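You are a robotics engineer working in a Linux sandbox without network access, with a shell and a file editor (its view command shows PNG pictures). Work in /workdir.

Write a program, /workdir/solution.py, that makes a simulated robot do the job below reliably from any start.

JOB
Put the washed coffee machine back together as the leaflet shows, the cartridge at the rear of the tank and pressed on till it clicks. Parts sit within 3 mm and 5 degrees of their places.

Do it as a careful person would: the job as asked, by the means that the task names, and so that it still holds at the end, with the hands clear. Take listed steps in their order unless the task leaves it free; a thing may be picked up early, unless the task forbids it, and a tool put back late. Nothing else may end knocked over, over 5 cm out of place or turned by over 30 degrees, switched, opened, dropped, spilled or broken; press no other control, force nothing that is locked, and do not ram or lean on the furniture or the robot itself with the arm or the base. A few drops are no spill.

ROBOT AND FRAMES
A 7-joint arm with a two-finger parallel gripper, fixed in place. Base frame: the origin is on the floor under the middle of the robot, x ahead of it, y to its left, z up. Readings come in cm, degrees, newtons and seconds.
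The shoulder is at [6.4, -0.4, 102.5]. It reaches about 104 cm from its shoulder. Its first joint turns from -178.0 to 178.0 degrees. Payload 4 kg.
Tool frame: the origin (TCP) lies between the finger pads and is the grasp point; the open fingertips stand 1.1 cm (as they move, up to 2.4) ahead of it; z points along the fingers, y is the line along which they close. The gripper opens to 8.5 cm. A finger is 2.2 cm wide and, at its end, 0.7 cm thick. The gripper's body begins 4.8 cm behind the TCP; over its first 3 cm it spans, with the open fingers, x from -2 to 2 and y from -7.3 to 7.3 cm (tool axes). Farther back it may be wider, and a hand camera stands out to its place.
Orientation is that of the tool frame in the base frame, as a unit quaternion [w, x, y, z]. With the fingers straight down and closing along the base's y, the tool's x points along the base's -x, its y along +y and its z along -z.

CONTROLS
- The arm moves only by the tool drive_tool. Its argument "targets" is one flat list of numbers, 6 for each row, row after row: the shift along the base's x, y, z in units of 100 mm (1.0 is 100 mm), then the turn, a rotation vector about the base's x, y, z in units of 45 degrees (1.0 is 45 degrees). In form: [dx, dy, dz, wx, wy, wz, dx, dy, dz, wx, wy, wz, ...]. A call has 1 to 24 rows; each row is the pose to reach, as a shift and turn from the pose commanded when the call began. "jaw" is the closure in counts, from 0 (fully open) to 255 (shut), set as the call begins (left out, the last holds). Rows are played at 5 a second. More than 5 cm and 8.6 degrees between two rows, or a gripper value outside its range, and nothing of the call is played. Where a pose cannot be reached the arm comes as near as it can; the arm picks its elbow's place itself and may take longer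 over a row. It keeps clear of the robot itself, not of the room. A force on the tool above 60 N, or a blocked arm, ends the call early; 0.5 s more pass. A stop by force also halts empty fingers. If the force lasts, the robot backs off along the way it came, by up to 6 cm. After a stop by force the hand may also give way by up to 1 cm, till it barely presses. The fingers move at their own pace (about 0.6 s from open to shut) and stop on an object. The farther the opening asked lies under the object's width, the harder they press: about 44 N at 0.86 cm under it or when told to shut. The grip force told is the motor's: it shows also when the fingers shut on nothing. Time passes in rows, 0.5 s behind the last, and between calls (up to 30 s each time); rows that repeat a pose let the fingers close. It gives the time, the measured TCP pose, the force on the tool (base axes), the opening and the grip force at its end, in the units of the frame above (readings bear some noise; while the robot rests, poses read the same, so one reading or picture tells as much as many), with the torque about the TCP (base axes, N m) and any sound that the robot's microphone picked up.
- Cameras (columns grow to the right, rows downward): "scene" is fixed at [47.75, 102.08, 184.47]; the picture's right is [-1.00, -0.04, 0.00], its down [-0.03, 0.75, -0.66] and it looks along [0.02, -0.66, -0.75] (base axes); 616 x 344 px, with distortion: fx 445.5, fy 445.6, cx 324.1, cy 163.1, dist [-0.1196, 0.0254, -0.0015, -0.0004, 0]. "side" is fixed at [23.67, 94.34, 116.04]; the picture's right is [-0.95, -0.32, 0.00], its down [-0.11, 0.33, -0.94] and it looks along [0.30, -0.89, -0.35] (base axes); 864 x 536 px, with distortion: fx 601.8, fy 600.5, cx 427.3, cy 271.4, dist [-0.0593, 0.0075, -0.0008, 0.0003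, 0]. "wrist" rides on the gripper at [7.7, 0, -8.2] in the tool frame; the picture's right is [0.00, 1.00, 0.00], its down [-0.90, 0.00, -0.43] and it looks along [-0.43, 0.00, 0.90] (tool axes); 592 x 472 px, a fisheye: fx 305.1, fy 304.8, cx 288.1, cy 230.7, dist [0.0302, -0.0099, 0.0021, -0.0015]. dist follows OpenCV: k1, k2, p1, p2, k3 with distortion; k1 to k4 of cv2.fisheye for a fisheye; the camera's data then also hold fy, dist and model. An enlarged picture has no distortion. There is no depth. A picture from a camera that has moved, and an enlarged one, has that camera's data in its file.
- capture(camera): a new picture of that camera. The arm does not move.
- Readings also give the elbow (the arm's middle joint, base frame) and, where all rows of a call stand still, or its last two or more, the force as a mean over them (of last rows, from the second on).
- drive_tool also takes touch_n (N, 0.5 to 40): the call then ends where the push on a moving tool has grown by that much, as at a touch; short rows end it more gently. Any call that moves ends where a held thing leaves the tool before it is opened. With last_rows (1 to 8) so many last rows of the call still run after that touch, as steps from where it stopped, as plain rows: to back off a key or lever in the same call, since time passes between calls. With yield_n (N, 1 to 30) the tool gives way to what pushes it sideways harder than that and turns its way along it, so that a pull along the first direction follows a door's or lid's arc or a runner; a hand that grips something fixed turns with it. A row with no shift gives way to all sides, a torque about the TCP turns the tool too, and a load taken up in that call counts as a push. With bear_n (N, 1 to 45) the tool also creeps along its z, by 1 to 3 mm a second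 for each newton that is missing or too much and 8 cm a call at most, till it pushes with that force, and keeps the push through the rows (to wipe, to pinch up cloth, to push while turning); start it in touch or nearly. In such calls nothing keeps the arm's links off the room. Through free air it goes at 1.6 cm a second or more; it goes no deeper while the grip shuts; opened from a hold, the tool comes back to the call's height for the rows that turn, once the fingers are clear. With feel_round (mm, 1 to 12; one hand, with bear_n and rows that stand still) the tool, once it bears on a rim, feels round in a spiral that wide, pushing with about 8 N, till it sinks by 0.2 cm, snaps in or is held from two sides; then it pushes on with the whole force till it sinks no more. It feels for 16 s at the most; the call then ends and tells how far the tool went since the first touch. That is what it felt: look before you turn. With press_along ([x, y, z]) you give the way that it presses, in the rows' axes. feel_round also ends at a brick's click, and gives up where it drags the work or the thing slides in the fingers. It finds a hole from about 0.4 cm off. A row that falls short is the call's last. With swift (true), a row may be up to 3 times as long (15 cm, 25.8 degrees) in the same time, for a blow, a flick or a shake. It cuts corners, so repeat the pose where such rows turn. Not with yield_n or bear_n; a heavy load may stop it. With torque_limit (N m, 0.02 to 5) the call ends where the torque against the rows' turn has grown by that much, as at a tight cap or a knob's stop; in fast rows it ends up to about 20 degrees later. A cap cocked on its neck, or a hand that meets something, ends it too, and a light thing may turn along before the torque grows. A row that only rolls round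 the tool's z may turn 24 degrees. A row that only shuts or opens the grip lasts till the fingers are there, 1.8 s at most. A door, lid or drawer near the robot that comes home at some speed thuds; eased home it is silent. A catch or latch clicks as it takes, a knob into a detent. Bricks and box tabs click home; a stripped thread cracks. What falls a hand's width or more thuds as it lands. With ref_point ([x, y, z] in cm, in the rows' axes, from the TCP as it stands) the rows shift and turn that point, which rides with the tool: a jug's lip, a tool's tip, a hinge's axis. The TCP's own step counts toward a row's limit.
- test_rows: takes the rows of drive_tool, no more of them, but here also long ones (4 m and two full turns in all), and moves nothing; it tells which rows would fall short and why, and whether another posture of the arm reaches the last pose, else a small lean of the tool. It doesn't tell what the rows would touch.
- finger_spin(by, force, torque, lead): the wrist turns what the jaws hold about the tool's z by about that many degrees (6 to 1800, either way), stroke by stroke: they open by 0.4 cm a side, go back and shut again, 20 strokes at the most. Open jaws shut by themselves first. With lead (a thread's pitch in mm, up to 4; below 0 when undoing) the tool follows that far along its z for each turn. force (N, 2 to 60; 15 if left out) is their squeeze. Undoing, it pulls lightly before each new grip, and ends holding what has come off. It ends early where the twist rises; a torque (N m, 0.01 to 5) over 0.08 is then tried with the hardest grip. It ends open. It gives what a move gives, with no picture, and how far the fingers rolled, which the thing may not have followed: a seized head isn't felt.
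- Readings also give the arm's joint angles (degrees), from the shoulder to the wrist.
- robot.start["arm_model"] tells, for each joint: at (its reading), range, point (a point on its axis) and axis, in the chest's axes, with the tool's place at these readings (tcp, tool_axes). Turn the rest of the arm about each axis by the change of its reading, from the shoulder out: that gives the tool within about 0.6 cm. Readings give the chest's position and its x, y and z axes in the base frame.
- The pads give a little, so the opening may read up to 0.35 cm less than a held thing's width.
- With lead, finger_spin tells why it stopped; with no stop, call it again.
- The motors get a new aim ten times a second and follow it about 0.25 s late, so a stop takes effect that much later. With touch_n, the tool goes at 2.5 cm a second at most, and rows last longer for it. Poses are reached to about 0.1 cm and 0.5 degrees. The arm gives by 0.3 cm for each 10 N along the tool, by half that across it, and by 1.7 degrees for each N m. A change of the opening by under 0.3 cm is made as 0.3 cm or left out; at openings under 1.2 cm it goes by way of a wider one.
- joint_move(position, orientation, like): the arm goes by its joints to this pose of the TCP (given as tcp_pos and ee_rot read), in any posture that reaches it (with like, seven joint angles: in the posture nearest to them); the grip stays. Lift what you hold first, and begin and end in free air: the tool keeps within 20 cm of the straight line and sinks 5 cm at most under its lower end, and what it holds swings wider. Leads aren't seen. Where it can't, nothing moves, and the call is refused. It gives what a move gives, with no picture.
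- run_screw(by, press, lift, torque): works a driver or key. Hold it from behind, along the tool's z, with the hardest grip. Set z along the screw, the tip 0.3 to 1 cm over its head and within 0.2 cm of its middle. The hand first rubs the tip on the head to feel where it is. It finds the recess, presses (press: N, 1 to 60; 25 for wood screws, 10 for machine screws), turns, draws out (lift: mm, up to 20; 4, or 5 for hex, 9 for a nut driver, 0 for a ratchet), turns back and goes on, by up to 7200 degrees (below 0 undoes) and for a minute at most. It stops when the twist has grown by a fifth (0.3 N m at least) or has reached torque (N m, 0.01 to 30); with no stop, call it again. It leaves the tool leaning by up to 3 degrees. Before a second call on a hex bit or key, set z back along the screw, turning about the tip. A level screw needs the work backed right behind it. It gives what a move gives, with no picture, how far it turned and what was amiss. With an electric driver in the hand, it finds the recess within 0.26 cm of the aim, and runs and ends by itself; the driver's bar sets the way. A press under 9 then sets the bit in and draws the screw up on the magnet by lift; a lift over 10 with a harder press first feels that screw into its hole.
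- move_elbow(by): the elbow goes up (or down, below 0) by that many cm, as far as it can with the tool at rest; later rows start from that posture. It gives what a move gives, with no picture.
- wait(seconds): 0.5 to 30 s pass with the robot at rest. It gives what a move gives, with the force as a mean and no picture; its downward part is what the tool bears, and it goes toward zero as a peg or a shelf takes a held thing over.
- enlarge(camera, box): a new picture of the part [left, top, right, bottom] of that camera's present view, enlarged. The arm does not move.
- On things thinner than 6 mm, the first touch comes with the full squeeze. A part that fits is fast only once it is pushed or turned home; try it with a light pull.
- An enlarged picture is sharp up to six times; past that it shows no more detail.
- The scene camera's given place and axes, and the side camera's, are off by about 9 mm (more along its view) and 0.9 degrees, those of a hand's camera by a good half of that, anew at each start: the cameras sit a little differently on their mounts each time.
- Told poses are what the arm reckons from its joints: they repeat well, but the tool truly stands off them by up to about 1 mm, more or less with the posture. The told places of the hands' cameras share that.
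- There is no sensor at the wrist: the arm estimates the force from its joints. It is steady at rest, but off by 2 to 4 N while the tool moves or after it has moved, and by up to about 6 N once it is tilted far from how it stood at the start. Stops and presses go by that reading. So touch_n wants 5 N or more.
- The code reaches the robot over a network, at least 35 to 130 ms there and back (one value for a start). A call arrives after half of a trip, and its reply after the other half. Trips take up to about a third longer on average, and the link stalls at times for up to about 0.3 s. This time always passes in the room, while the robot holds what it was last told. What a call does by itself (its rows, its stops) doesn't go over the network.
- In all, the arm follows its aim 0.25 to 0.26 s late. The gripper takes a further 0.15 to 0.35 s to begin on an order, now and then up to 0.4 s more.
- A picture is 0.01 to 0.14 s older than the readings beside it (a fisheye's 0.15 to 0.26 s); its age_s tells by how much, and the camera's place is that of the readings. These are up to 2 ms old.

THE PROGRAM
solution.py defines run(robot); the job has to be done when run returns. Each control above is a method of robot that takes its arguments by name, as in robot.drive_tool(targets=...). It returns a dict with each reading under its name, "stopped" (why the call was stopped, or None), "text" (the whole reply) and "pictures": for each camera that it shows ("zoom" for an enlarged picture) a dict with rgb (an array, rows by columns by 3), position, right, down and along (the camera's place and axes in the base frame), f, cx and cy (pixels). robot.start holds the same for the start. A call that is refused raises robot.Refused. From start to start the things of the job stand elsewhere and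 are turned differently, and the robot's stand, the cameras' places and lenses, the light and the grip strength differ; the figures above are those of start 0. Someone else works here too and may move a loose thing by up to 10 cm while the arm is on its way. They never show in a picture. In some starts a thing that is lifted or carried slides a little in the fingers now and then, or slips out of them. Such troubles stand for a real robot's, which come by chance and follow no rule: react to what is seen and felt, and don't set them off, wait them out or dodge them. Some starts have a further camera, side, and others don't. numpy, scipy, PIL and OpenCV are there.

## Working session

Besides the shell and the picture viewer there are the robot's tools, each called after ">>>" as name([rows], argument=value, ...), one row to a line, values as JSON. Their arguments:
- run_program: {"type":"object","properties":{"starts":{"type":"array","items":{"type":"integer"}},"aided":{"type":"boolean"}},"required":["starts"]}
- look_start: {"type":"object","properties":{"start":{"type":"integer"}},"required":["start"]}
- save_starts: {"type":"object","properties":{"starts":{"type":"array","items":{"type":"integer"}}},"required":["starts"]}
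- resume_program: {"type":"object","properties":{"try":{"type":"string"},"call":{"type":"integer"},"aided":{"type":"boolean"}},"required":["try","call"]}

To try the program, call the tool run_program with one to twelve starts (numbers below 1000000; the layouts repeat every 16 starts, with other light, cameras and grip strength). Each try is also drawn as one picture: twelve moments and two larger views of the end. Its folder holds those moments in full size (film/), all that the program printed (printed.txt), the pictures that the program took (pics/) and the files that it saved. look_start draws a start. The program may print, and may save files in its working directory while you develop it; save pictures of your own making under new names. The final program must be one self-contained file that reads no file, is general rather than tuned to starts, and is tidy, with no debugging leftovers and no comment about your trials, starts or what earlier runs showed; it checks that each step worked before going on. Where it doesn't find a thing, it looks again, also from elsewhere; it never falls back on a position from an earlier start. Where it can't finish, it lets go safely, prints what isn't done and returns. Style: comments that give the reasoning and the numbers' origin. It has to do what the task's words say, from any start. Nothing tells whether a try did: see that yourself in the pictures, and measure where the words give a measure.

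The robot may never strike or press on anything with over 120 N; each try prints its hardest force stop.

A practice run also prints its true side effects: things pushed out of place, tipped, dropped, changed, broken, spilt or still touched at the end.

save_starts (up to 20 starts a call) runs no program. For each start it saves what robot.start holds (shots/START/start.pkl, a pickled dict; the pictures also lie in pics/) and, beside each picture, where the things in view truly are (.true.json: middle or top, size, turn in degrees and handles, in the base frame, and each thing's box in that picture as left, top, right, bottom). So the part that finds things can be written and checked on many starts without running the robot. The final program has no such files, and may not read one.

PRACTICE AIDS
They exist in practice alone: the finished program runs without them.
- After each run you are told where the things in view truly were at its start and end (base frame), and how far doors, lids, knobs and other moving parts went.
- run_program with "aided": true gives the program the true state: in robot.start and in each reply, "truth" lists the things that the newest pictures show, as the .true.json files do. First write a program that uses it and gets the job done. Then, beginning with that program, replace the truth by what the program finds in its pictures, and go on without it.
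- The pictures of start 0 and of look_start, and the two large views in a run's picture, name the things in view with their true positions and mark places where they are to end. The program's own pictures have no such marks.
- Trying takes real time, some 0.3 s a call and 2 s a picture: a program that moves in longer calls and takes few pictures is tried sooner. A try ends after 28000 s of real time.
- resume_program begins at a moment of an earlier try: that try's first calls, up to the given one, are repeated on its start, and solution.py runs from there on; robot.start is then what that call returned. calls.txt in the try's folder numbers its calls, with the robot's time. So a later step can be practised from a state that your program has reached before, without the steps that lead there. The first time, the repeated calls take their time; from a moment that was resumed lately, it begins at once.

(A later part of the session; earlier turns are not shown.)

```bash
cd /workdir && cat src/c_vision.py
```

```text
from b_parts import *


# ----------------------------------------------------------------------------------------
# Pictures.
# ----------------------------------------------------------------------------------------
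def camera_pose(picture):
    return frame(picture['position'], picture['right'], picture['down'], picture['along'])


def lens_pixels(picture, points):
    """Where points, given in the camera's frame, fall in a picture that has lens distortion."""
    matrix = np.array([[picture['f'], 0, picture['cx']], [0, picture['fy'], picture['cy']], [0, 0, 1]])
    project = cv2.fisheye.projectPoints if picture['model'] == 'fisheye' else cv2.projectPoints
    points = np.ascontiguousarray(points, float).reshape(-1, 1, 3)
    return project(points, np.zeros(3), np.zeros(3), matrix, np.array(picture['dist'], float))[0][:, 0]


def sample(image, uv):
    """The image's values at the pixel positions in an array of rows by columns by 2."""
    uv = uv.astype(np.float32)
    return cv2.remap(image, uv[..., 0], uv[..., 1], cv2.INTER_LINEAR, borderMode=cv2.BORDER_REPLICATE)


def tones(rgb):
    """Log brightness, redness and blueness. A change of light or exposure only shifts these."""
    r, g, b = np.moveaxis(np.log(cv2.GaussianBlur(rgb.astype(np.float32), (0, 0), 1.0) + 8), -1, 0)
    return np.stack([(r + g + b) / 3, r - g, b - g], -1)


# How much the bare table varies in those three within a picture.
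TABLE_SPREAD = np.array([0.22, 0.025, 0.035], np.float32)


def table_likeness(tone, table):
    return np.exp(-0.5 * np.sum(((tone - table) / TABLE_SPREAD) ** 2, -1))


def table_tone(tone):
    """The commonest of the light ones among these tones: the floor and most parts are darker."""
    tone = tone[::len(tone) // 600 + 1]
    tone = tone[tone[:, 0] > np.percentile(tone[:, 0], 85) - 0.5]
    like = table_likeness(tone[:, None], tone)
    weights = like[like.sum(1).argmax()]
    return weights @ tone / weights.sum()


def find_table(pictures, hand):
    """The table's frame: the rectangle of its size that covers most of what has its colour.
    That is the commonest light colour within reach, on the side where the hand starts."""
    span = np.arange(-170, 171.0)
    x, y = np.meshgrid(span, span)
    ground = np.stack([x, y, np.full_like(x, TABLE_HEIGHT)], -1)
    in_reach = (np.abs(np.hypot(x, y) - 70) < 25) & (np.abs(wrap(heading((x, y)) - heading(hand))) < 50)
    evidence = np.zeros(x.shape, np.float32)
    for picture in pictures:
        local = apply(inv(camera_pose(picture)), ground)
        uv = lens_pixels(picture, local).reshape(*x.shape, 2)
        seen = (local[..., 2] > 0.6 * np.linalg.norm(local, axis=-1)) & np.all(
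            (uv > 0) & (uv < picture['rgb'].shape[1::-1]), -1)
        tone = sample(tones(picture['rgb']), uv)
        # Things hide parts of the table, so another colour tells less than its own does.
        evidence += seen * (table_likeness(tone, table_tone(tone[seen & in_reach])) - 0.15)
    best = (-np.inf, None)
    for yaw in range(0, 180, 2):
        turned = cv2.getRotationMatrix2D((170, 170), yaw, 1)
        cover = cv2.blur(cv2.warpAffine(evidence, turned, x.shape), tuple(2 * TABLE_HALF.astype(int) + 1))
        _, score, _, spot = cv2.minMaxLoc(cover)
        if score > best[0]:
            middle = cv2.invertAffineTransform(turned) @ [*spot, 1] - 170
            best = (score, shift(*middle, TABLE_HEIGHT) @ turn(Z, yaw))
    table = best[1]
    return table if table[:2, 1] @ table[:2, 3] > 0 else table @ turn(Z, 180)


class Camera:
    """The wrist camera. `mount` is how it truly sits against its told pose; see `fit`."""

    def __init__(self, robot, tool, table):
        self.robot, self.lens, self.table = robot, robot.start['pictures']['wrist'], table
        self.on_tool = inv(tool) @ camera_pose(self.lens)
        self.mount = np.eye(4)

    def view(self, tool, opening, middle, radius):
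        """An enlarged picture of the ball round `middle`, as far as the camera sees it."""
        local = apply(inv(tool @ self.on_tool), middle)
        size = np.array(self.lens['rgb'].shape[1::-1])
        half = np.clip(self.lens['f'] * np.arctan2(radius, np.linalg.norm(local)), 45, size[1] / 2 - 1)
        centre = np.clip(lens_pixels(self.lens, local)[0], half, size - half)
        box = [int(v) for v in (*(centre - half), *(centre + half))]
        picture = self.robot.enlarge(camera='wrist', box=box)['pictures']['zoom']
        return View(picture, self, tool, opening)


class View:
    """A picture without distortion, with the pose and opening that the hand had."""

    def __init__(self, picture, camera, tool, opening):
        self.rgb, self.camera, self.tool, self.maps = picture['rgb'], camera, tool, {}
        self.told, self.f = camera_pose(picture), picture['f']
        self.centre = np.array([picture['cx'], picture['cy']])
        self.size = np.array(self.rgb.shape[1::-1])
        self.fingers = finger_model(round(opening, 1))

    @property
    def pose(self):
        return self.told @ self.camera.mount

    def light(self):
        """Log brightness makes edges in shade and in light alike; the offset holds the grain down."""
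        return np.log(self.rgb.astype(np.float32) / 255 + 0.12)

    def tone(self):
        """The picture's tones less those of the table in it."""
        tone = tones(self.rgb)
        uv = np.stack(np.meshgrid(*[np.arange(4, size, 8) for size in self.size]), -1).reshape(-1, 2)
        table = self.camera.table
        spots = apply(inv(table), self.point_at(uv, table[2, 3]))
        uv = uv[np.all(np.abs(spots[:, :2]) < TABLE_HALF, 1)] if np.mean(np.abs(spots[:, :2]) < TABLE_HALF) > 0.6 else uv
        return tone - table_tone(tone[uv[:, 1], uv[:, 0]]).astype(np.float32)

    def point_at(self, uv, height):
        """Where the rays through these pixels reach that height."""
        pose = self.pose
        rays = (uv - self.centre) / self.f @ pose[:3, :2].T + pose[:3, 2]
        return pose[:3, 3] + rays * (height - pose[2, 3]) / np.minimum(rays[..., 2:], -1e-3)

    def nears(self, body, more=0.0):
        """Whether the ball round a body, made larger by `more`, reaches into the picture."""
        middle = apply(body[1], body[0].middle)
        scale = self.scale(middle)
        off = np.abs(self.pixels(middle) - self.size / 2) - self.size / 2
        return scale < self.f / 3 and off.max() < (body[0].reach + more) * scale

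    def pixels(self, points):
        local = apply(inv(self.pose), points)
        return local[..., :2] / np.maximum(local[..., 2:], 1e-3) * self.f + self.centre

    def scale(self, point):
        """Pixels to a centimetre at that point."""
        return self.f / max(apply(inv(self.pose), point)[2], 1e-3)

    def shows(self, points, bodies=()):
        """Which points are in the picture, and behind neither a finger nor a body (model, pose)."""
        uv = self.pixels(points)
        seen = np.all((uv > 3) & (uv < self.size - 4), 1)
        for model, pose in [(self.fingers, self.tool), *bodies]:
            back = inv(pose)
            seen[seen] = ~model.hides(apply(back, self.pose[:3, 3]), apply(back, points[seen]))
        return seen

    def edges(self, body, others):
        """The body's visible edges, a point every 5 pixels: points and directions in its own frame."""
        model, pose = body
        middle = apply(pose, model.middle)
        contour = model.contour(apply(inv(pose), self.pose[:3, 3]), max(5 / self.scale(middle), model.reach / 60))
        seen = self.shows(apply(pose, contour['points']), [other for other in others if other is not body])
        return {key: value[seen] for key, value in contour.items()}

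    def steps_across(self, uv, normals, reach):
        """The six strongest steps in colour along each normal: where (pixels), and how clear (0 to 1)."""
        offsets = np.arange(-reach, reach + 1.0)
        lines = uv[:, None] + offsets[:, None] * normals[:, None]
        beside = normals[:, None, ::-1] * [-1, 1]
        profile = sum(sample(self.light, lines + k * beside) for k in range(-2, 3)) / 5
        slope = np.linalg.norm(gaussian_filter1d(profile, 0.9, axis=1, order=1), axis=2)
        a, b, c = slope[:, :-2], slope[:, 1:-1], slope[:, 2:]
        peaks = np.where((b > a) & (b >= c), b, 0)
        places = offsets[1:-1] + np.clip(0.5 * (a - c) / np.minimum(a - 2 * b + c, -1e-9), -0.5, 0.5)
        best = np.argsort(-peaks, 1)[:, :6]
        return np.take_along_axis(places, best, 1), np.take_along_axis(peaks, best, 1)


# ----------------------------------------------------------------------------------------
# Fitting a model's edges to pictures.
# ----------------------------------------------------------------------------------------
# The slope of log brightness, per pixel, at which an edge counts half: twice that of the grain.
FAINT_EDGE = 0.03


class Guess:
    """Bodies (model, pose) that move as one, and how far they may be off: `give` holds cm and
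    degrees along and about the axes of the frame `about`. `fit` corrects the poses, and sets
    `support` to the share of their edges that the pictures bear out."""

    def __init__(self, bodies, give, about):
        self.bodies, self.give, self.about = list(bodies), np.array(give, float), about
        self.motion, self.support, self.count = np.eye(4), 0.0, 0

    @property
    def pose(self):
        return self.bodies[0][1]

    def move(self, motion):
        self.bodies = [(model, motion @ pose) for model, pose in self.bodies]
        self.about, self.motion = motion @ self.about, motion @ self.motion


def fit(views, guesses, others, spread=0.5, calibrate=False):
    """Moves the guesses till their edges lie on those in the pictures; `others` may hide them.
    `spread` is how far from its model edge a picture edge is looked for at first (cm). With
    `calibrate`, which takes views from several sides, the camera's mount and the height that
    all the guesses stand at are corrected too."""
    camera = views[0].camera
    # The mount is said to be off by about 0.5 cm and 0.5 degrees.
    give = np.concatenate([guess.give for guess in guesses] + [calibrate * np.r_[[0.6] * 6, 2.0]])
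    weights, total = 1 / np.maximum(give, 1e-4) ** 2, np.zeros(len(give))
    for step, width in enumerate(np.geomspace(spread, 0.04, 4 + int(4 * spread ** 0.5 * (1 + calibrate)))):
        if step % 2 == 0:
            bodies = [body for guess in guesses for body in guess.bodies] + others
            edges = [(view, g, b, view.edges(body, bodies)) for view in views
                     for g, guess in enumerate(guesses) for b, body in enumerate(guess.bodies) if view.nears(body)]
        rows = []
        for view, g, b, edge in edges:
            if len(edge['points']) > 3:
                own, common, *found = edge_rows(view, guesses[g].bodies[b][1], edge, guesses[g].about, width)
                slopes = np.zeros((len(own), len(give)))
                slopes[:, 6 * g:6 * g + 6], slopes[:, -7:] = own, common
                rows.append((slopes, *found, np.full(len(own), g)))
        if not rows:
            return
        slopes, offsets, strength, widths, owner = (np.concatenate(column) for column in zip(*rows))
        clear = strength ** 2 / (strength ** 2 + FAINT_EDGE ** 2)
        change = np.zeros(len(give))
        for _ in range(4):
            # Each point weighs the steps near it, strong ones more, against having no edge at all.
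            nearness = np.exp(-0.5 * ((offsets - (slopes @ change)[:, None]) / widths[:, None]) ** 2)
            belief = clear * (1 + np.minimum(strength / 0.1, 2)) * nearness
            belief /= belief.sum(1, keepdims=True) + 0.15
            # Neighbouring points share their errors, so ten of them count as one.
            weighted = slopes.T / widths ** 2 / 10
            change = np.linalg.solve(weighted * belief.sum(1) @ slopes + np.diag(weights),
                                     weighted @ np.sum(belief * offsets, 1) - weights * total)
        total += change
        borne_out = np.max(clear * nearness ** 0.5, 1)
        for g, guess in enumerate(guesses):
            guess.move(shift(0, 0, change[-1]) @ guess.about @ twist(change[6 * g:6 * g + 6]) @ inv(guess.about))
            guess.count = np.sum(owner == g)
            # A few points prove little: ten without an edge are counted in.
            guess.support = borne_out[owner == g].sum() / (guess.count + 10)
        if calibrate:
            camera.mount = camera.mount @ twist(change[-7:-1])


def edge_rows(view, pose, edge, about, width):
    """For each edge point: how it moves across its edge with its body's pose, and with the mount
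    and the height; the steps found across it (cm), their strengths, and the width they count in."""
    points = apply(pose, edge['points'])
    uv = view.pixels(points)
    tangent = unit(view.pixels(points + 0.01 * edge['tangent'] @ pose[:3, :3].T) - uv)
    normals = tangent[:, ::-1] * [-1, 1]
    local = apply(inv(view.pose), points)
    scale = view.f / local[:, 2]
    offsets, strength = view.steps_across(uv, normals, min(int(3 * width * scale.mean()) + 4, 120))
    across = np.column_stack([normals, -np.sum(normals * local[:, :2], 1) / local[:, 2]])
    turned = across @ (inv(about) @ view.pose)[:3, :3].T
    own = np.hstack([turned, np.radians(np.cross(apply(inv(about), points), turned))])
    common = np.column_stack([-across, -np.radians(np.cross(local, across)), across @ view.pose[2, :3]])
    return own, common, offsets / scale[:, None], strength, np.maximum(width, 1 / scale)


# ----------------------------------------------------------------------------------------
# Searching pictures for a part.
# ----------------------------------------------------------------------------------------
# The parts' colours as ranges of the three tones less the table's, from pictures in varied light.
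COLOURS = {
    'dark': [(-9, -0.6), (-0.09, 0.02), (-0.02, 0.2)],
    'brown': [(-9, -0.5), (0.08, 0.55), (-0.4, 0.02)],
    'gold': [(-9, 9), (0.05, 0.7), (-9, -0.45)],
    'red': [(-1.5, 9), (0.22, 9), (-0.15, 0.15)],
    'blue': [(-1.5, 9), (-9, -0.16), (0.2, 9)],
    'teal': [(-1.1, -0.3), (-0.25, -0.06), (0.03, 0.2)],
    'glass': [(-0.7, -0.1), (-0.14, -0.03), (0.0, 0.08)],
    'steel': [(-0.9, 9), (-0.06, 0.005), (0.025, 0.13)],
    'white': [(-0.7, 9), (-0.035, 0.005), (0.025, 0.08)],
    'paper': [(-1.5, 9), (-0.06, 0.03), (0.025, 0.13)],
}
DIRECTIONS = 8
# A search covers tiles of this many cells to either side; a cell is a 22nd of the part's reach.
TILE = 20


def colour_match(tone, colour):
    """1 inside the colour's ranges, falling to 0 a little outside them."""
    low, high = np.array(COLOURS[colour], np.float32).T
    outside = np.maximum(low - tone, tone - high) / np.array([0.25, 0.03, 0.02], np.float32)
    return np.clip(1 - outside.max(-1), 0, 1)


def colour_support(views, body, others):
    """The share of the body's visible surface that has its colour in the pictures."""
    model, pose = body
    points, face = model.surface(300)
    points, matches = apply(pose, points), [np.zeros(3)]
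    for view in filter(lambda view: view.nears(body), views):
        seen = model.facing(apply(inv(pose), view.pose[:3, 3]))[face]
        seen[seen] = view.shows(points[seen], [body, *others])
        tone = sample(view.tone, view.pixels(points)[None])[0]
        matches += [colour_match(tone[seen & (model.colours[face] == colour)], colour)
                    for colour in set(model.colours)]
    return float(np.concatenate(matches).mean())


def feature_maps(view, level):
    """The picture, shrunk by 2 ** (level / 2), as maps of how well each spot suits an edge of
    each direction, each colour, and the lack of each colour (0 to 100)."""
    if level not in view.maps:
        size = tuple(np.round(view.size / 2 ** (level / 2)).astype(int))
        light = cv2.resize(view.light, size, interpolation=cv2.INTER_AREA)
        gx, gy = (cv2.Sobel(light, cv2.CV_32F, *order) / 8 for order in ((1, 0), (0, 1)))
        power = np.sum(gx ** 2 + gy ** 2, -1)
        maps = []
        for angle in np.arange(DIRECTIONS) * np.pi / DIRECTIONS:
            share = np.sum((gx * np.cos(angle) + gy * np.sin(angle)) ** 2, -1) / (power + 1e-9)
            edge = cv2.dilate(share ** 3 * power / (power + (1.5 * FAINT_EDGE) ** 2), np.ones((3, 3)))
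            # Where there are edges all round, as in print, one more means little.
            maps.append(edge - 0.5 * cv2.blur(edge, (15, 15)))
        tone = cv2.resize(view.tone, size, interpolation=cv2.INTER_AREA)
        colours = [colour_match(tone, colour) for colour in COLOURS]
        maps = (100 * np.clip(maps + colours + [1 - colour for colour in colours], 0, 1)).astype(np.uint8)
        view.maps[level] = np.pad(maps, ((0, 0), (2 * TILE + 1,) * 2, (2 * TILE + 1,) * 2), constant_values=20)
    return view.maps[level]


@functools.lru_cache(maxsize=None)
def template(model, direction):
    """A model as seen from a direction: 64 edge points, their directions, and 48 points for
    colour with their maps' numbers, the last 16 of them just outside the outline."""
    eye = model.middle + 6 * model.reach * unit(direction)
    contour = model.contour(eye, model.reach / 25)
    points, face = model.surface(400)
    seen = model.facing(eye)[face] & ~model.hides(eye, points)
    beside = contour['points'] + contour['out'] * model.reach / 8
    free = ~model.hides(eye, beside + model.reach * unit(beside - eye) * 2)

    def evenly(among, count):
        return np.flatnonzero(among)[np.linspace(0, np.sum(among) - 1, count).astype(int)]

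    edge, inside, outside = evenly(np.ones(len(free)), 64), evenly(seen, 32), evenly(free, 16)
    maps = [DIRECTIONS + list(COLOURS).index(model.colours[f]) for f in np.r_[face[inside], contour['face'][outside]]]
    return (contour['points'][edge], contour['tangent'][edge], np.concatenate([points[inside], beside[outside]]),
            np.array(maps) + len(COLOURS) * (np.arange(48) >= 32))


def match_tile(view, model, poses, cell):
    """Slides the pictures of a model at these poses over a tile. Returns the best score and pose."""
    middle = apply(poses[0], model.middle)
    level = max(0, round(2 * np.log2(cell * view.scale(middle))))
    maps, zoom = feature_maps(view, level), 2 ** (level / 2)
    sights = np.einsum('nji,j->ni', poses[:, :3, :3], unit(view.pose[:3, 3] - middle))
    points, tangents, spots, spot_maps = (np.array(column) for column in zip(
        *[template(model, tuple(np.round(3 * sight))) for sight in sights]))

    def pixels(local):
        return view.pixels(local @ poses[:, :3, :3].transpose(0, 2, 1) + poses[:, None, :3, 3])

    run = pixels(points + 0.01 * tangents) - pixels(points)
    edge_maps = np.round(np.arctan2(run[..., 0], -run[..., 1]) / np.pi * DIRECTIONS).astype(int) % DIRECTIONS
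    windows = np.lib.stride_tricks.sliding_window_view(maps, (2 * TILE + 1,) * 2, axis=(1, 2))
    corner = np.round((pixels(np.concatenate([points, spots], 1)) + 0.5) / zoom + TILE + 0.5).astype(int)
    corner = np.clip(corner, 0, np.array(windows.shape[2:0:-1]) - 1)
    scores = windows[np.hstack([edge_maps, spot_maps]), corner[..., 1], corner[..., 0]].sum(1, dtype=np.uint16)
    best, row, column = np.unravel_index(scores.argmax(), scores.shape)
    found = view.point_at(view.pixels(middle) + zoom * (np.array([column, row]) - TILE), middle[2])
    return scores.max() / 100 / corner.shape[1], shift(found - middle) @ poses[best]


def search(views, part, rests, around, radius, table):
    """Rough poses of a part resting on the table within the radius, the best first."""
    model = part.model
    cell = max(model.reach / 22, 0.17)
    pitch = 1.8 * TILE * cell
    span = np.arange(-np.ceil(radius / pitch - 0.5), np.ceil(radius / pitch - 0.5) + 1) * pitch
    found = []
    for rest in rests:
        # Turning an upright part by a turn that leaves it the same shows nothing new.
        turns = part.turns if abs(rest[2, 2]) > 0.99 else 1
        turned = np.array([turn(Z, yaw) @ rest for yaw in (np.arange(0, 360 / turns, 7.5) if turns else [0])])
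        for x, y in itertools.product(span, span):
            spot = apply(inv(table), around)[:2] + (x, y)
            if np.hypot(x, y) < radius + pitch / 2 and np.all(np.abs(spot) < TABLE_HALF + pitch / 4):
                poses = shift(apply(table, (*spot, 0))) @ turned
                middle = apply(poses[0], model.middle)
                found += [match_tile(view, model, poses, cell) for view in views
                          if view.nears((model, poses[0]), pitch / 2 - model.reach)
                          and view.scale(middle) * cell > 0.7]
    return [pose for _, pose in sorted(found, key=lambda match: -match[0])]
```

```bash
cd /workdir && cat src/d_arm.py src/e_scene.py
```

```text
from c_vision import *


# ----------------------------------------------------------------------------------------
# The arm.
# ----------------------------------------------------------------------------------------
class Trouble(Exception):
    """A step didn't go as it should; the message says what was seen or felt."""


class Missing(Trouble):
    """A thing can't be found, so that trying again is of no use."""


# Shoulder to elbow, elbow to wrist and wrist to TCP, from the robot's arm model.
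UPPER_ARM, FOREARM, HAND = 42.08, 31.43, 30.95
# The wrist is kept 0.9 cm short of the stretched arm and 2 cm short of the folded one.
FARTHEST, NEAREST = 72.6, 26.5
# A row may take 5 cm and 8.6 degrees; a call 24 rows.
ROW_CM, ROW_DEGREES, ROWS = 4.0, 7.0, 24
FINGERS_DOWN = turn(X, 180)


def line(a, b, count=20):
    """Poses along the straight way from a to b."""
    spin = rotvec(b @ inv(a))
    return np.array([shift(a[:3, 3] + u * (b - a)[:3, 3]) @ twist(np.r_[0, 0, 0, u * spin]) @ shift(-a[:3, 3]) @ a
                     for u in np.linspace(0, 1, count)])


def paced(way, pace=ROW_CM):
    """Rows along a way of closely spaced poses. It starts and ends with a half step, so that
    corners aren't cut and a held part isn't jerked."""
    turns = Rotation.from_matrix(way[:, :3, :3])
    lengths = np.maximum(np.linalg.norm(np.diff(way[:, :3, 3], axis=0), axis=1) / pace,
                         np.degrees((turns[1:] * turns[:-1].inv()).magnitude()) / ROW_DEGREES) + 1e-6
    gone = np.r_[0, np.cumsum(lengths)]
    count = int(np.ceil(gone[-1]))
    marks = np.r_[(np.arange(count) + 0.5) / count, 1] * gone[-1]
    rows = np.tile(np.eye(4), (len(marks), 1, 1))
    rows[:, :3, :3] = Slerp(gone, turns)(marks).as_matrix()
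    rows[:, :3, 3] = np.column_stack([np.interp(marks, gone, way[:, k, 3]) for k in range(3)])
    return rows


def elbow_up(wrist):
    """For wrist points, from the shoulder: the elbow, the forearm's direction and the elbow's axis."""
    span = np.linalg.norm(wrist, axis=-1, keepdims=True)
    out = wrist / span
    side = unit(np.cross(Z, out))
    ahead = (UPPER_ARM ** 2 - FOREARM ** 2 + span ** 2) / (2 * span)
    elbow = ahead * out + np.sqrt(np.maximum(UPPER_ARM ** 2 - ahead ** 2, 0)) * np.cross(out, side)
    return elbow, unit(wrist - elbow), side


class Arm:
    """Moves the robot and keeps its latest readings."""

    def __init__(self, robot):
        self.robot = robot
        model, self.chest = robot.start['arm_model'], np.array(robot.start['chest position'])
        self.joints = list(zip(self.chest + model['point'], unit(model['axis']), model['at']))
        self.first_pose = frame(self.chest + model['tcp'], *model['tool_axes'])
        self.shoulder = self.chest + [*model['point'][0][:2], model['point'][1][2]]
        self.clicks = 0
        self.note(robot.start)

    def note(self, reply):
        w, x, y, z = reply['ee_rot']
        self.pose = frame(reply['tcp_pos'], *Rotation.from_quat([x, y, z, w]).as_matrix().T)
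        self.opening = float(np.clip(reply['gripper_width'], 0, FULL_OPENING))
        self.force = np.array(reply.get('mean force', reply['contact_force']), float)
        self.angles, self.stopped = np.array(reply['joint angles']), reply['stopped']
        self.clicks += any('click' in str(value) for key, value in reply.items() if 'sound' in key)

    # ------------------------------------------------------------------ reach
    def wrist(self, poses):
        return poses[..., :3, 3] - HAND * poses[..., :3, 2] - self.shoulder

    def posture(self, poses, like=0.0):
        """Tool poses as the arm has them with its elbow up: the wrist's bearing, radius and height
        from the shoulder, and its roll, bend and spin (the last three joints). The arm's limits
        are plain bounds on these, so it can follow any straight line between two postures. Of
        the wrist's two ways to bend, it is the one whose roll is nearer to `like`."""
        x, z, wrist = poses[..., :3, 0], poses[..., :3, 2], self.wrist(poses)
        _, fore, side = elbow_up(wrist)
        hinge = unit(np.cross(fore, z))
        usual = side * np.cos(np.radians(like)) + np.cross(side, fore) * np.sin(np.radians(like))
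        hinge = hinge * np.where(np.sum(hinge * usual, -1, keepdims=True) < 0, -1, 1)

        def angle(a, b, c):
            return np.degrees(np.arctan2(np.sum(a * b, -1), np.sum(a * c, -1)))

        return np.stack([angle(wrist, Y, X), np.linalg.norm(wrist[..., :2], axis=-1), wrist[..., 2],
                         angle(hinge, np.cross(side, fore), side), angle(z, np.cross(hinge, fore), fore),
                         angle(x, hinge, np.cross(z, hinge))], -1)

    def pose_of(self, posture):
        bearing, radius, height, roll, bend, spin = posture
        wrist = radius * radial(bearing) + height * Z
        _, fore, side = elbow_up(wrist)
        hinge = apply(turn(fore, -roll), side)
        z = apply(turn(hinge, bend), fore)
        x = apply(turn(z, -spin), np.cross(z, hinge))
        return frame(self.shoulder + wrist + HAND * z, x, np.cross(z, x), z)

    def angles_for(self, pose, like=0.0):
        """The joint angles of a pose's posture."""
        bearing, _, _, roll, bend, spin = self.posture(pose, like)
        elbow, fore, _ = elbow_up(self.wrist(pose))
        return np.array([bearing, heading((elbow[2], elbow @ radial(bearing))), 0, angle_between(elbow, fore), roll, bend, spin])

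    def forward(self, angles):
        """The tool's poses for rows of joint angles."""
        poses = np.eye(4)
        for (point, axis, at), column in zip(self.joints, angles.T):
            poses = poses @ shift(point) @ np.array([turn(axis, angle - at) for angle in column]) @ shift(-point)
        return poses @ self.first_pose

    def strain(self, poses):
        """What each tool pose costs the arm: 0 if it is easy, infinite if it is out of reach. The
        limits leave room, as the arm moves its elbow and that changes the wrist's angles."""
        _, radius, height, roll, bend, spin = np.moveaxis(self.posture(poses), -1, 0)
        span = np.hypot(radius, height)
        out = np.linalg.norm(poses[..., :2, 3] - self.shoulder[:2], axis=-1)
        cost = 0
        for value, easy, limit in ((span, 67, FARTHEST), (span, 34, NEAREST), (bend, 100, 114), (bend, -25, -90),
                                   (np.abs(bend), 28, 14), (np.abs(roll), 50, 115), (np.abs(spin), 100, 155),
                                   (out, 28, 20), (radius, 28, 20)):
            share = np.maximum((value - easy) / (limit - easy), 0)
            cost = cost + np.where(share > 1, np.inf, 1.5 * share ** 2)
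        return cost

    def rise(self, pose, by):
        """A way up from a pose. It draws in as far as the wrist needs to reach, and leans out where
        the wrist would bend too far. Where it would come straight, at which the arm swings its
        elbow round, the wrist is kept as it is; the hand then swings up by half as much again."""
        if by <= 0:
            return pose[None]
        first = self.posture(pose)
        for stiff in (False, True):
            way = []
            for height in np.linspace(0, by / 1.5 if stiff else by, 8)[1:]:
                up = shift(0, 0, height) @ pose
                _, radius, level = self.posture(up)[:3]
                limits = np.sqrt(np.maximum(np.array([NEAREST + 1, FARTHEST - 0.2]) ** 2 - level ** 2, 20 ** 2))
                inward = self.wrist(up) * [1, 1, 0] * (np.clip(radius, *limits) / radius - 1)
                way.append(np.minimum(self.posture(shift(inward) @ up, first[3]), [999, 999, 999, 999, 114, 999]))
            way = np.array(way)
            if stiff:
                way[:, 3:] = first[3:]
            if (np.min(way[:, 4] * np.sign(first[4])) > min(abs(first[4]), 24) - 1
                    and np.abs(way[:, 3] - first[3]).max() < 45 and np.abs(way[:, 5]).max() < 160):
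                break
        return np.array([pose] + [self.pose_of(posture) for posture in way])

    # ------------------------------------------------------------------ moves
    def play(self, poses, **options):
        """Drives through the poses; tells whether it got to the last. Each call's rows count from
        the measured pose, which takes out what the arm sags under a load."""
        poses = list(poses)
        while poses:
            rows = np.array([np.r_[pose[:3, 3] - self.pose[:3, 3], rotvec(pose @ inv(self.pose))]
                             for pose in poses[:ROWS]])
            # Far round, rotation vectors lie farther apart than the turns they stand for.
            too_far = np.linalg.norm(np.diff(rows[:, 3:], axis=0), axis=1) > 8.3
            count = 1 + np.argmax(too_far) if too_far.any() else len(rows)
            targets = (rows[:count] / np.repeat([10, 45], 3)).ravel().tolist()
            self.note(self.robot.drive_tool(targets=targets, **options))
            miss = inv(poses[count - 1]) @ self.pose
            if self.stopped or np.linalg.norm(miss[:3, 3]) > 0.8 or np.linalg.norm(rotvec(miss)) > 1.3:
                return False
            poses = poses[count:]
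        return True

    def glide(self, pose, pace=2.0, **options):
        """Goes straight to a pose nearby and comes to rest there."""
        return self.play([*paced(line(self.pose, pose, 2), pace), pose], **options)

    def open_to(self, opening):
        """Sets the fingers and stands still till they are there (1.4 s, with their delay)."""
        jaw = int(round(255 * np.clip(1 - opening / FULL_OPENING, 0, 1)))
        self.note(self.robot.drive_tool(targets=[0.0] * 6 * 5, jaw=jaw))

    def swing(self, angles, pose):
        """Goes by the joints, through rows of angles, to the pose that they end at. This is what
        keeps the elbow up. Each move stays so near its chord that it needs no detour."""
        way = self.forward(angles)
        ends = way[[0, -1], :3, 3]
        aside = np.linalg.norm(way[:, :3, 3] - np.linspace(*ends, len(way)), axis=1).max()
        if len(way) > 4 and (aside > 14 or way[:, 2, 3].min() < ends[:, 2].min() - 3):
            half = len(way) // 2
            return self.swing(angles[:half + 1], way[half]) and self.swing(angles[half:], pose)
        try:
            self.note(self.robot.joint_move(position=pose[:3, 3].tolist(), like=angles[-1].tolist(),
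                                            orientation=np.roll(Rotation.from_matrix(pose[:3, :3]).as_quat(), 1).tolist()))
        except self.robot.Refused:
            return self.play(paced(np.array([self.pose, *way[1:-1], pose])))
        return not self.stopped
from d_arm import *


# ----------------------------------------------------------------------------------------
# Where things are, and ways between them.
# ----------------------------------------------------------------------------------------
def placed(poses, balls):
    """Balls given in a frame, for each of that frame's poses."""
    centres = balls[..., :3] @ np.swapaxes(poses[..., :3, :3], -1, -2) + poses[..., None, :3, 3]
    return np.concatenate([centres, np.broadcast_to(balls[..., 3:], (*centres.shape[:-1], 1))], -1)


def gaps_to(model, pose, balls, most):
    """How far each ball is from a thing; no more is told than `most`."""
    gaps = np.full(balls.shape[:-1], float(most))
    local = apply(inv(pose), balls[..., :3])
    outside = np.abs(local - model.middle) - model.half
    near = np.maximum(np.maximum(outside[..., 0], outside[..., 1]), outside[..., 2]) - balls[..., 3] < most
    gaps[near] = np.minimum(model.distance(local[near]) - balls[..., 3][near], most)
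    return gaps


class Scene:
    """The table and the poses of the things on it. A part in the hand is not among them.
    `bases` tells for parts in the machine or the block which of the two they are in."""

    def __init__(self, table):
        self.table, self.poses, self.bases = table, {}, {}

    @property
    def height(self):
        return self.table[2, 3]

    def group(self, name):
        """A thing and the parts that are in it."""
        return [name] + [part for part, base in self.bases.items() if base == name]

    def bodies(self, names=None, without=()):
        return [(PARTS[name].model, self.poses[name]) for name in (self.poses if names is None else names)
                if name not in without]

    def move(self, name, motion):
        for part in self.group(name):
            self.poses[part] = motion @ self.poses[part]

    def remove(self, name):
        self.bases.pop(name, None)
        return self.poses.pop(name, None)

    def safe_height(self, balls):
        """How high each ball has to pass, given that a thing may have been moved by 10 cm since it
        was seen: over the loose parts (12 cm), and near the machine over that too. Until the
        leaflet is found, that (26 cm) may stand anywhere."""
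        safe = np.full(balls.shape[:-1], self.height + (13 if 'leaflet' in self.poses else 29))
        if 'machine' in self.poses:
            top = max(apply(pose, model.points)[:, 2].max() for model, pose in self.bodies(self.group('machine')))
            outside = np.abs(apply(inv(self.poses['machine']), balls[..., :3])) - PARTS['machine'].model.half
            near = np.linalg.norm(np.maximum(outside[..., :2], 0), axis=-1) < 10 + balls[..., 3]
            safe[near] = np.maximum(safe[near], top + 1)
        return safe

    def clearance(self, balls, without=(), most=3.0, table_spare=0.0):
        """The least gap of each set of balls to the table, the room and the things. Walls and a
        counter stand just past the table's ends and back."""
        if not balls.size:
            return np.zeros(balls.shape[:-2])
        x, y, z = np.moveaxis(apply(inv(self.table), balls[..., :3]), -1, 0)
        room = np.minimum(TABLE_HALF[0] - np.abs(x), TABLE_HALF[1] - y) - balls[..., 3]
        gaps = np.minimum(room, (z - balls[..., 3]) * (1 + table_spare))
        flat = balls.reshape(-1, 4)
        low, high = (flat[:, :3] - flat[:, 3:]).min(0), (flat[:, :3] + flat[:, 3:]).max(0)
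        for model, pose in self.bodies(without=without):
            middle = apply(pose, model.middle)
            if np.linalg.norm(middle - np.clip(middle, low, high)) < model.reach + most:
                gaps = np.minimum(gaps, gaps_to(model, pose, balls, most))
        return np.minimum(gaps.min(-1), most)


def arm_balls(arm, poses, balls):
    """The hand's balls at each pose, and the forearm's, which may pass low over the machine."""
    wrist = arm.wrist(poses)[..., None, :]
    forearm = arm.shoulder + wrist + np.array([[0.2], [0.4], [0.6]]) * (elbow_up(wrist)[0] - wrist)
    forearm = np.concatenate([forearm, np.full((*forearm.shape[:-1], 1), 5.0)], -1)
    return np.concatenate([placed(poses, balls), forearm], -2)


def route(arm, scene, goal, balls, balls_after, may_rise=True):
    """A way up, joint angles that swing over, and a way down to a pose, where the hand has
    `balls_after`. It is the lowest route that keeps 2.5 cm from everything, or as near to that as
    its ends allow, and that over a distance stays above the scene's safe height."""
    lowest = [np.min(placed(pose, held) @ [0, 0, 1, -1]) for pose, held in ((arm.pose, balls), (goal, balls_after))]
    ends, lowest[0] = np.array([arm.pose, goal]), lowest[0] if may_rise else np.inf
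    near = np.linalg.norm((goal - arm.pose)[:2, 3]) < 6 and np.linalg.norm(rotvec(goal @ inv(arm.pose))) < 30
    best = (-np.inf, None)
    for height in [0] * bool(near) + list(scene.height + np.arange(14.5, 52, 3)):
        up, down = (arm.rise(pose, height - low if height - low > 0.7 else 0) for pose, low in zip(ends, lowest))
        first = arm.angles if len(up) == 1 else arm.angles_for(up[-1], arm.angles[4])
        angles = np.linspace(first, arm.angles_for(down[-1], arm.posture(goal)[3]), 41)
        over = arm.forward(angles)
        legs = [np.concatenate([leg[:1], paced(leg, 2.0)]) if len(leg) > 1 else leg for leg in (up, over, down[::-1])]
        around = [arm_balls(arm, leg, held) for leg, held in zip(legs, (balls, balls, balls_after))]
        gaps = np.concatenate([scene.clearance(leg) for leg in around])
        gone = np.linalg.norm(np.concatenate(legs)[:, None, :3, 3] - ends[:, :3, 3], axis=-1)
        spare = np.min(gaps - np.minimum(2.5, np.min(gaps[[0, -1]] + 0.1 * gone, 1)))
        if not near:
            spare -= 0.1 * max(np.max(scene.safe_height(around[1]) - around[1] @ [0, 0, 1, -1]), 0)
        if gaps.min() > min(0.3, gaps[0], gaps[-1]) - 0.1 and spare > best[0] + 0.02:
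            best = (spare, (up, angles, down[::-1]))
        if best[0] > -0.15:
            break
    if best[1] is None:
        raise Trouble('there is no free way for the arm')
    return best[1]


@functools.lru_cache(maxsize=None)
def sight_frames():
    """Frames whose z looks down at the origin, up to 50 degrees off the vertical, rolled all round."""
    return np.array([turn(radial(side), slant) @ turn(Z, roll) @ FINGERS_DOWN
                     for slant in range(0, 51, 10) for side in range(0, 360 if slant else 1, 30)
                     for roll in range(0, 360, 20)])


def viewpoints(arm, scene, camera, target, distance, balls):
    """Tool poses that put the target 14 degrees above the middle of the wrist picture, clear of
    the fingers, with their costs and their lines of sight."""
    sights = sight_frames()
    poses = shift(target) @ sights @ shift(0, 0, -distance) @ turn(X, -14) @ inv(camera.on_tool)
    cost = arm.strain(poses) + np.abs(arm.posture(poses)[:, 5]) / 200
    fit_for_it = np.isfinite(cost)
    poses, cost, sights = poses[fit_for_it], cost[fit_for_it], sights[fit_for_it]
    clear = scene.clearance(arm_balls(arm, poses, balls), most=4) >= 4
    return poses[clear], cost[clear], sights[clear, :3, 2]
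```

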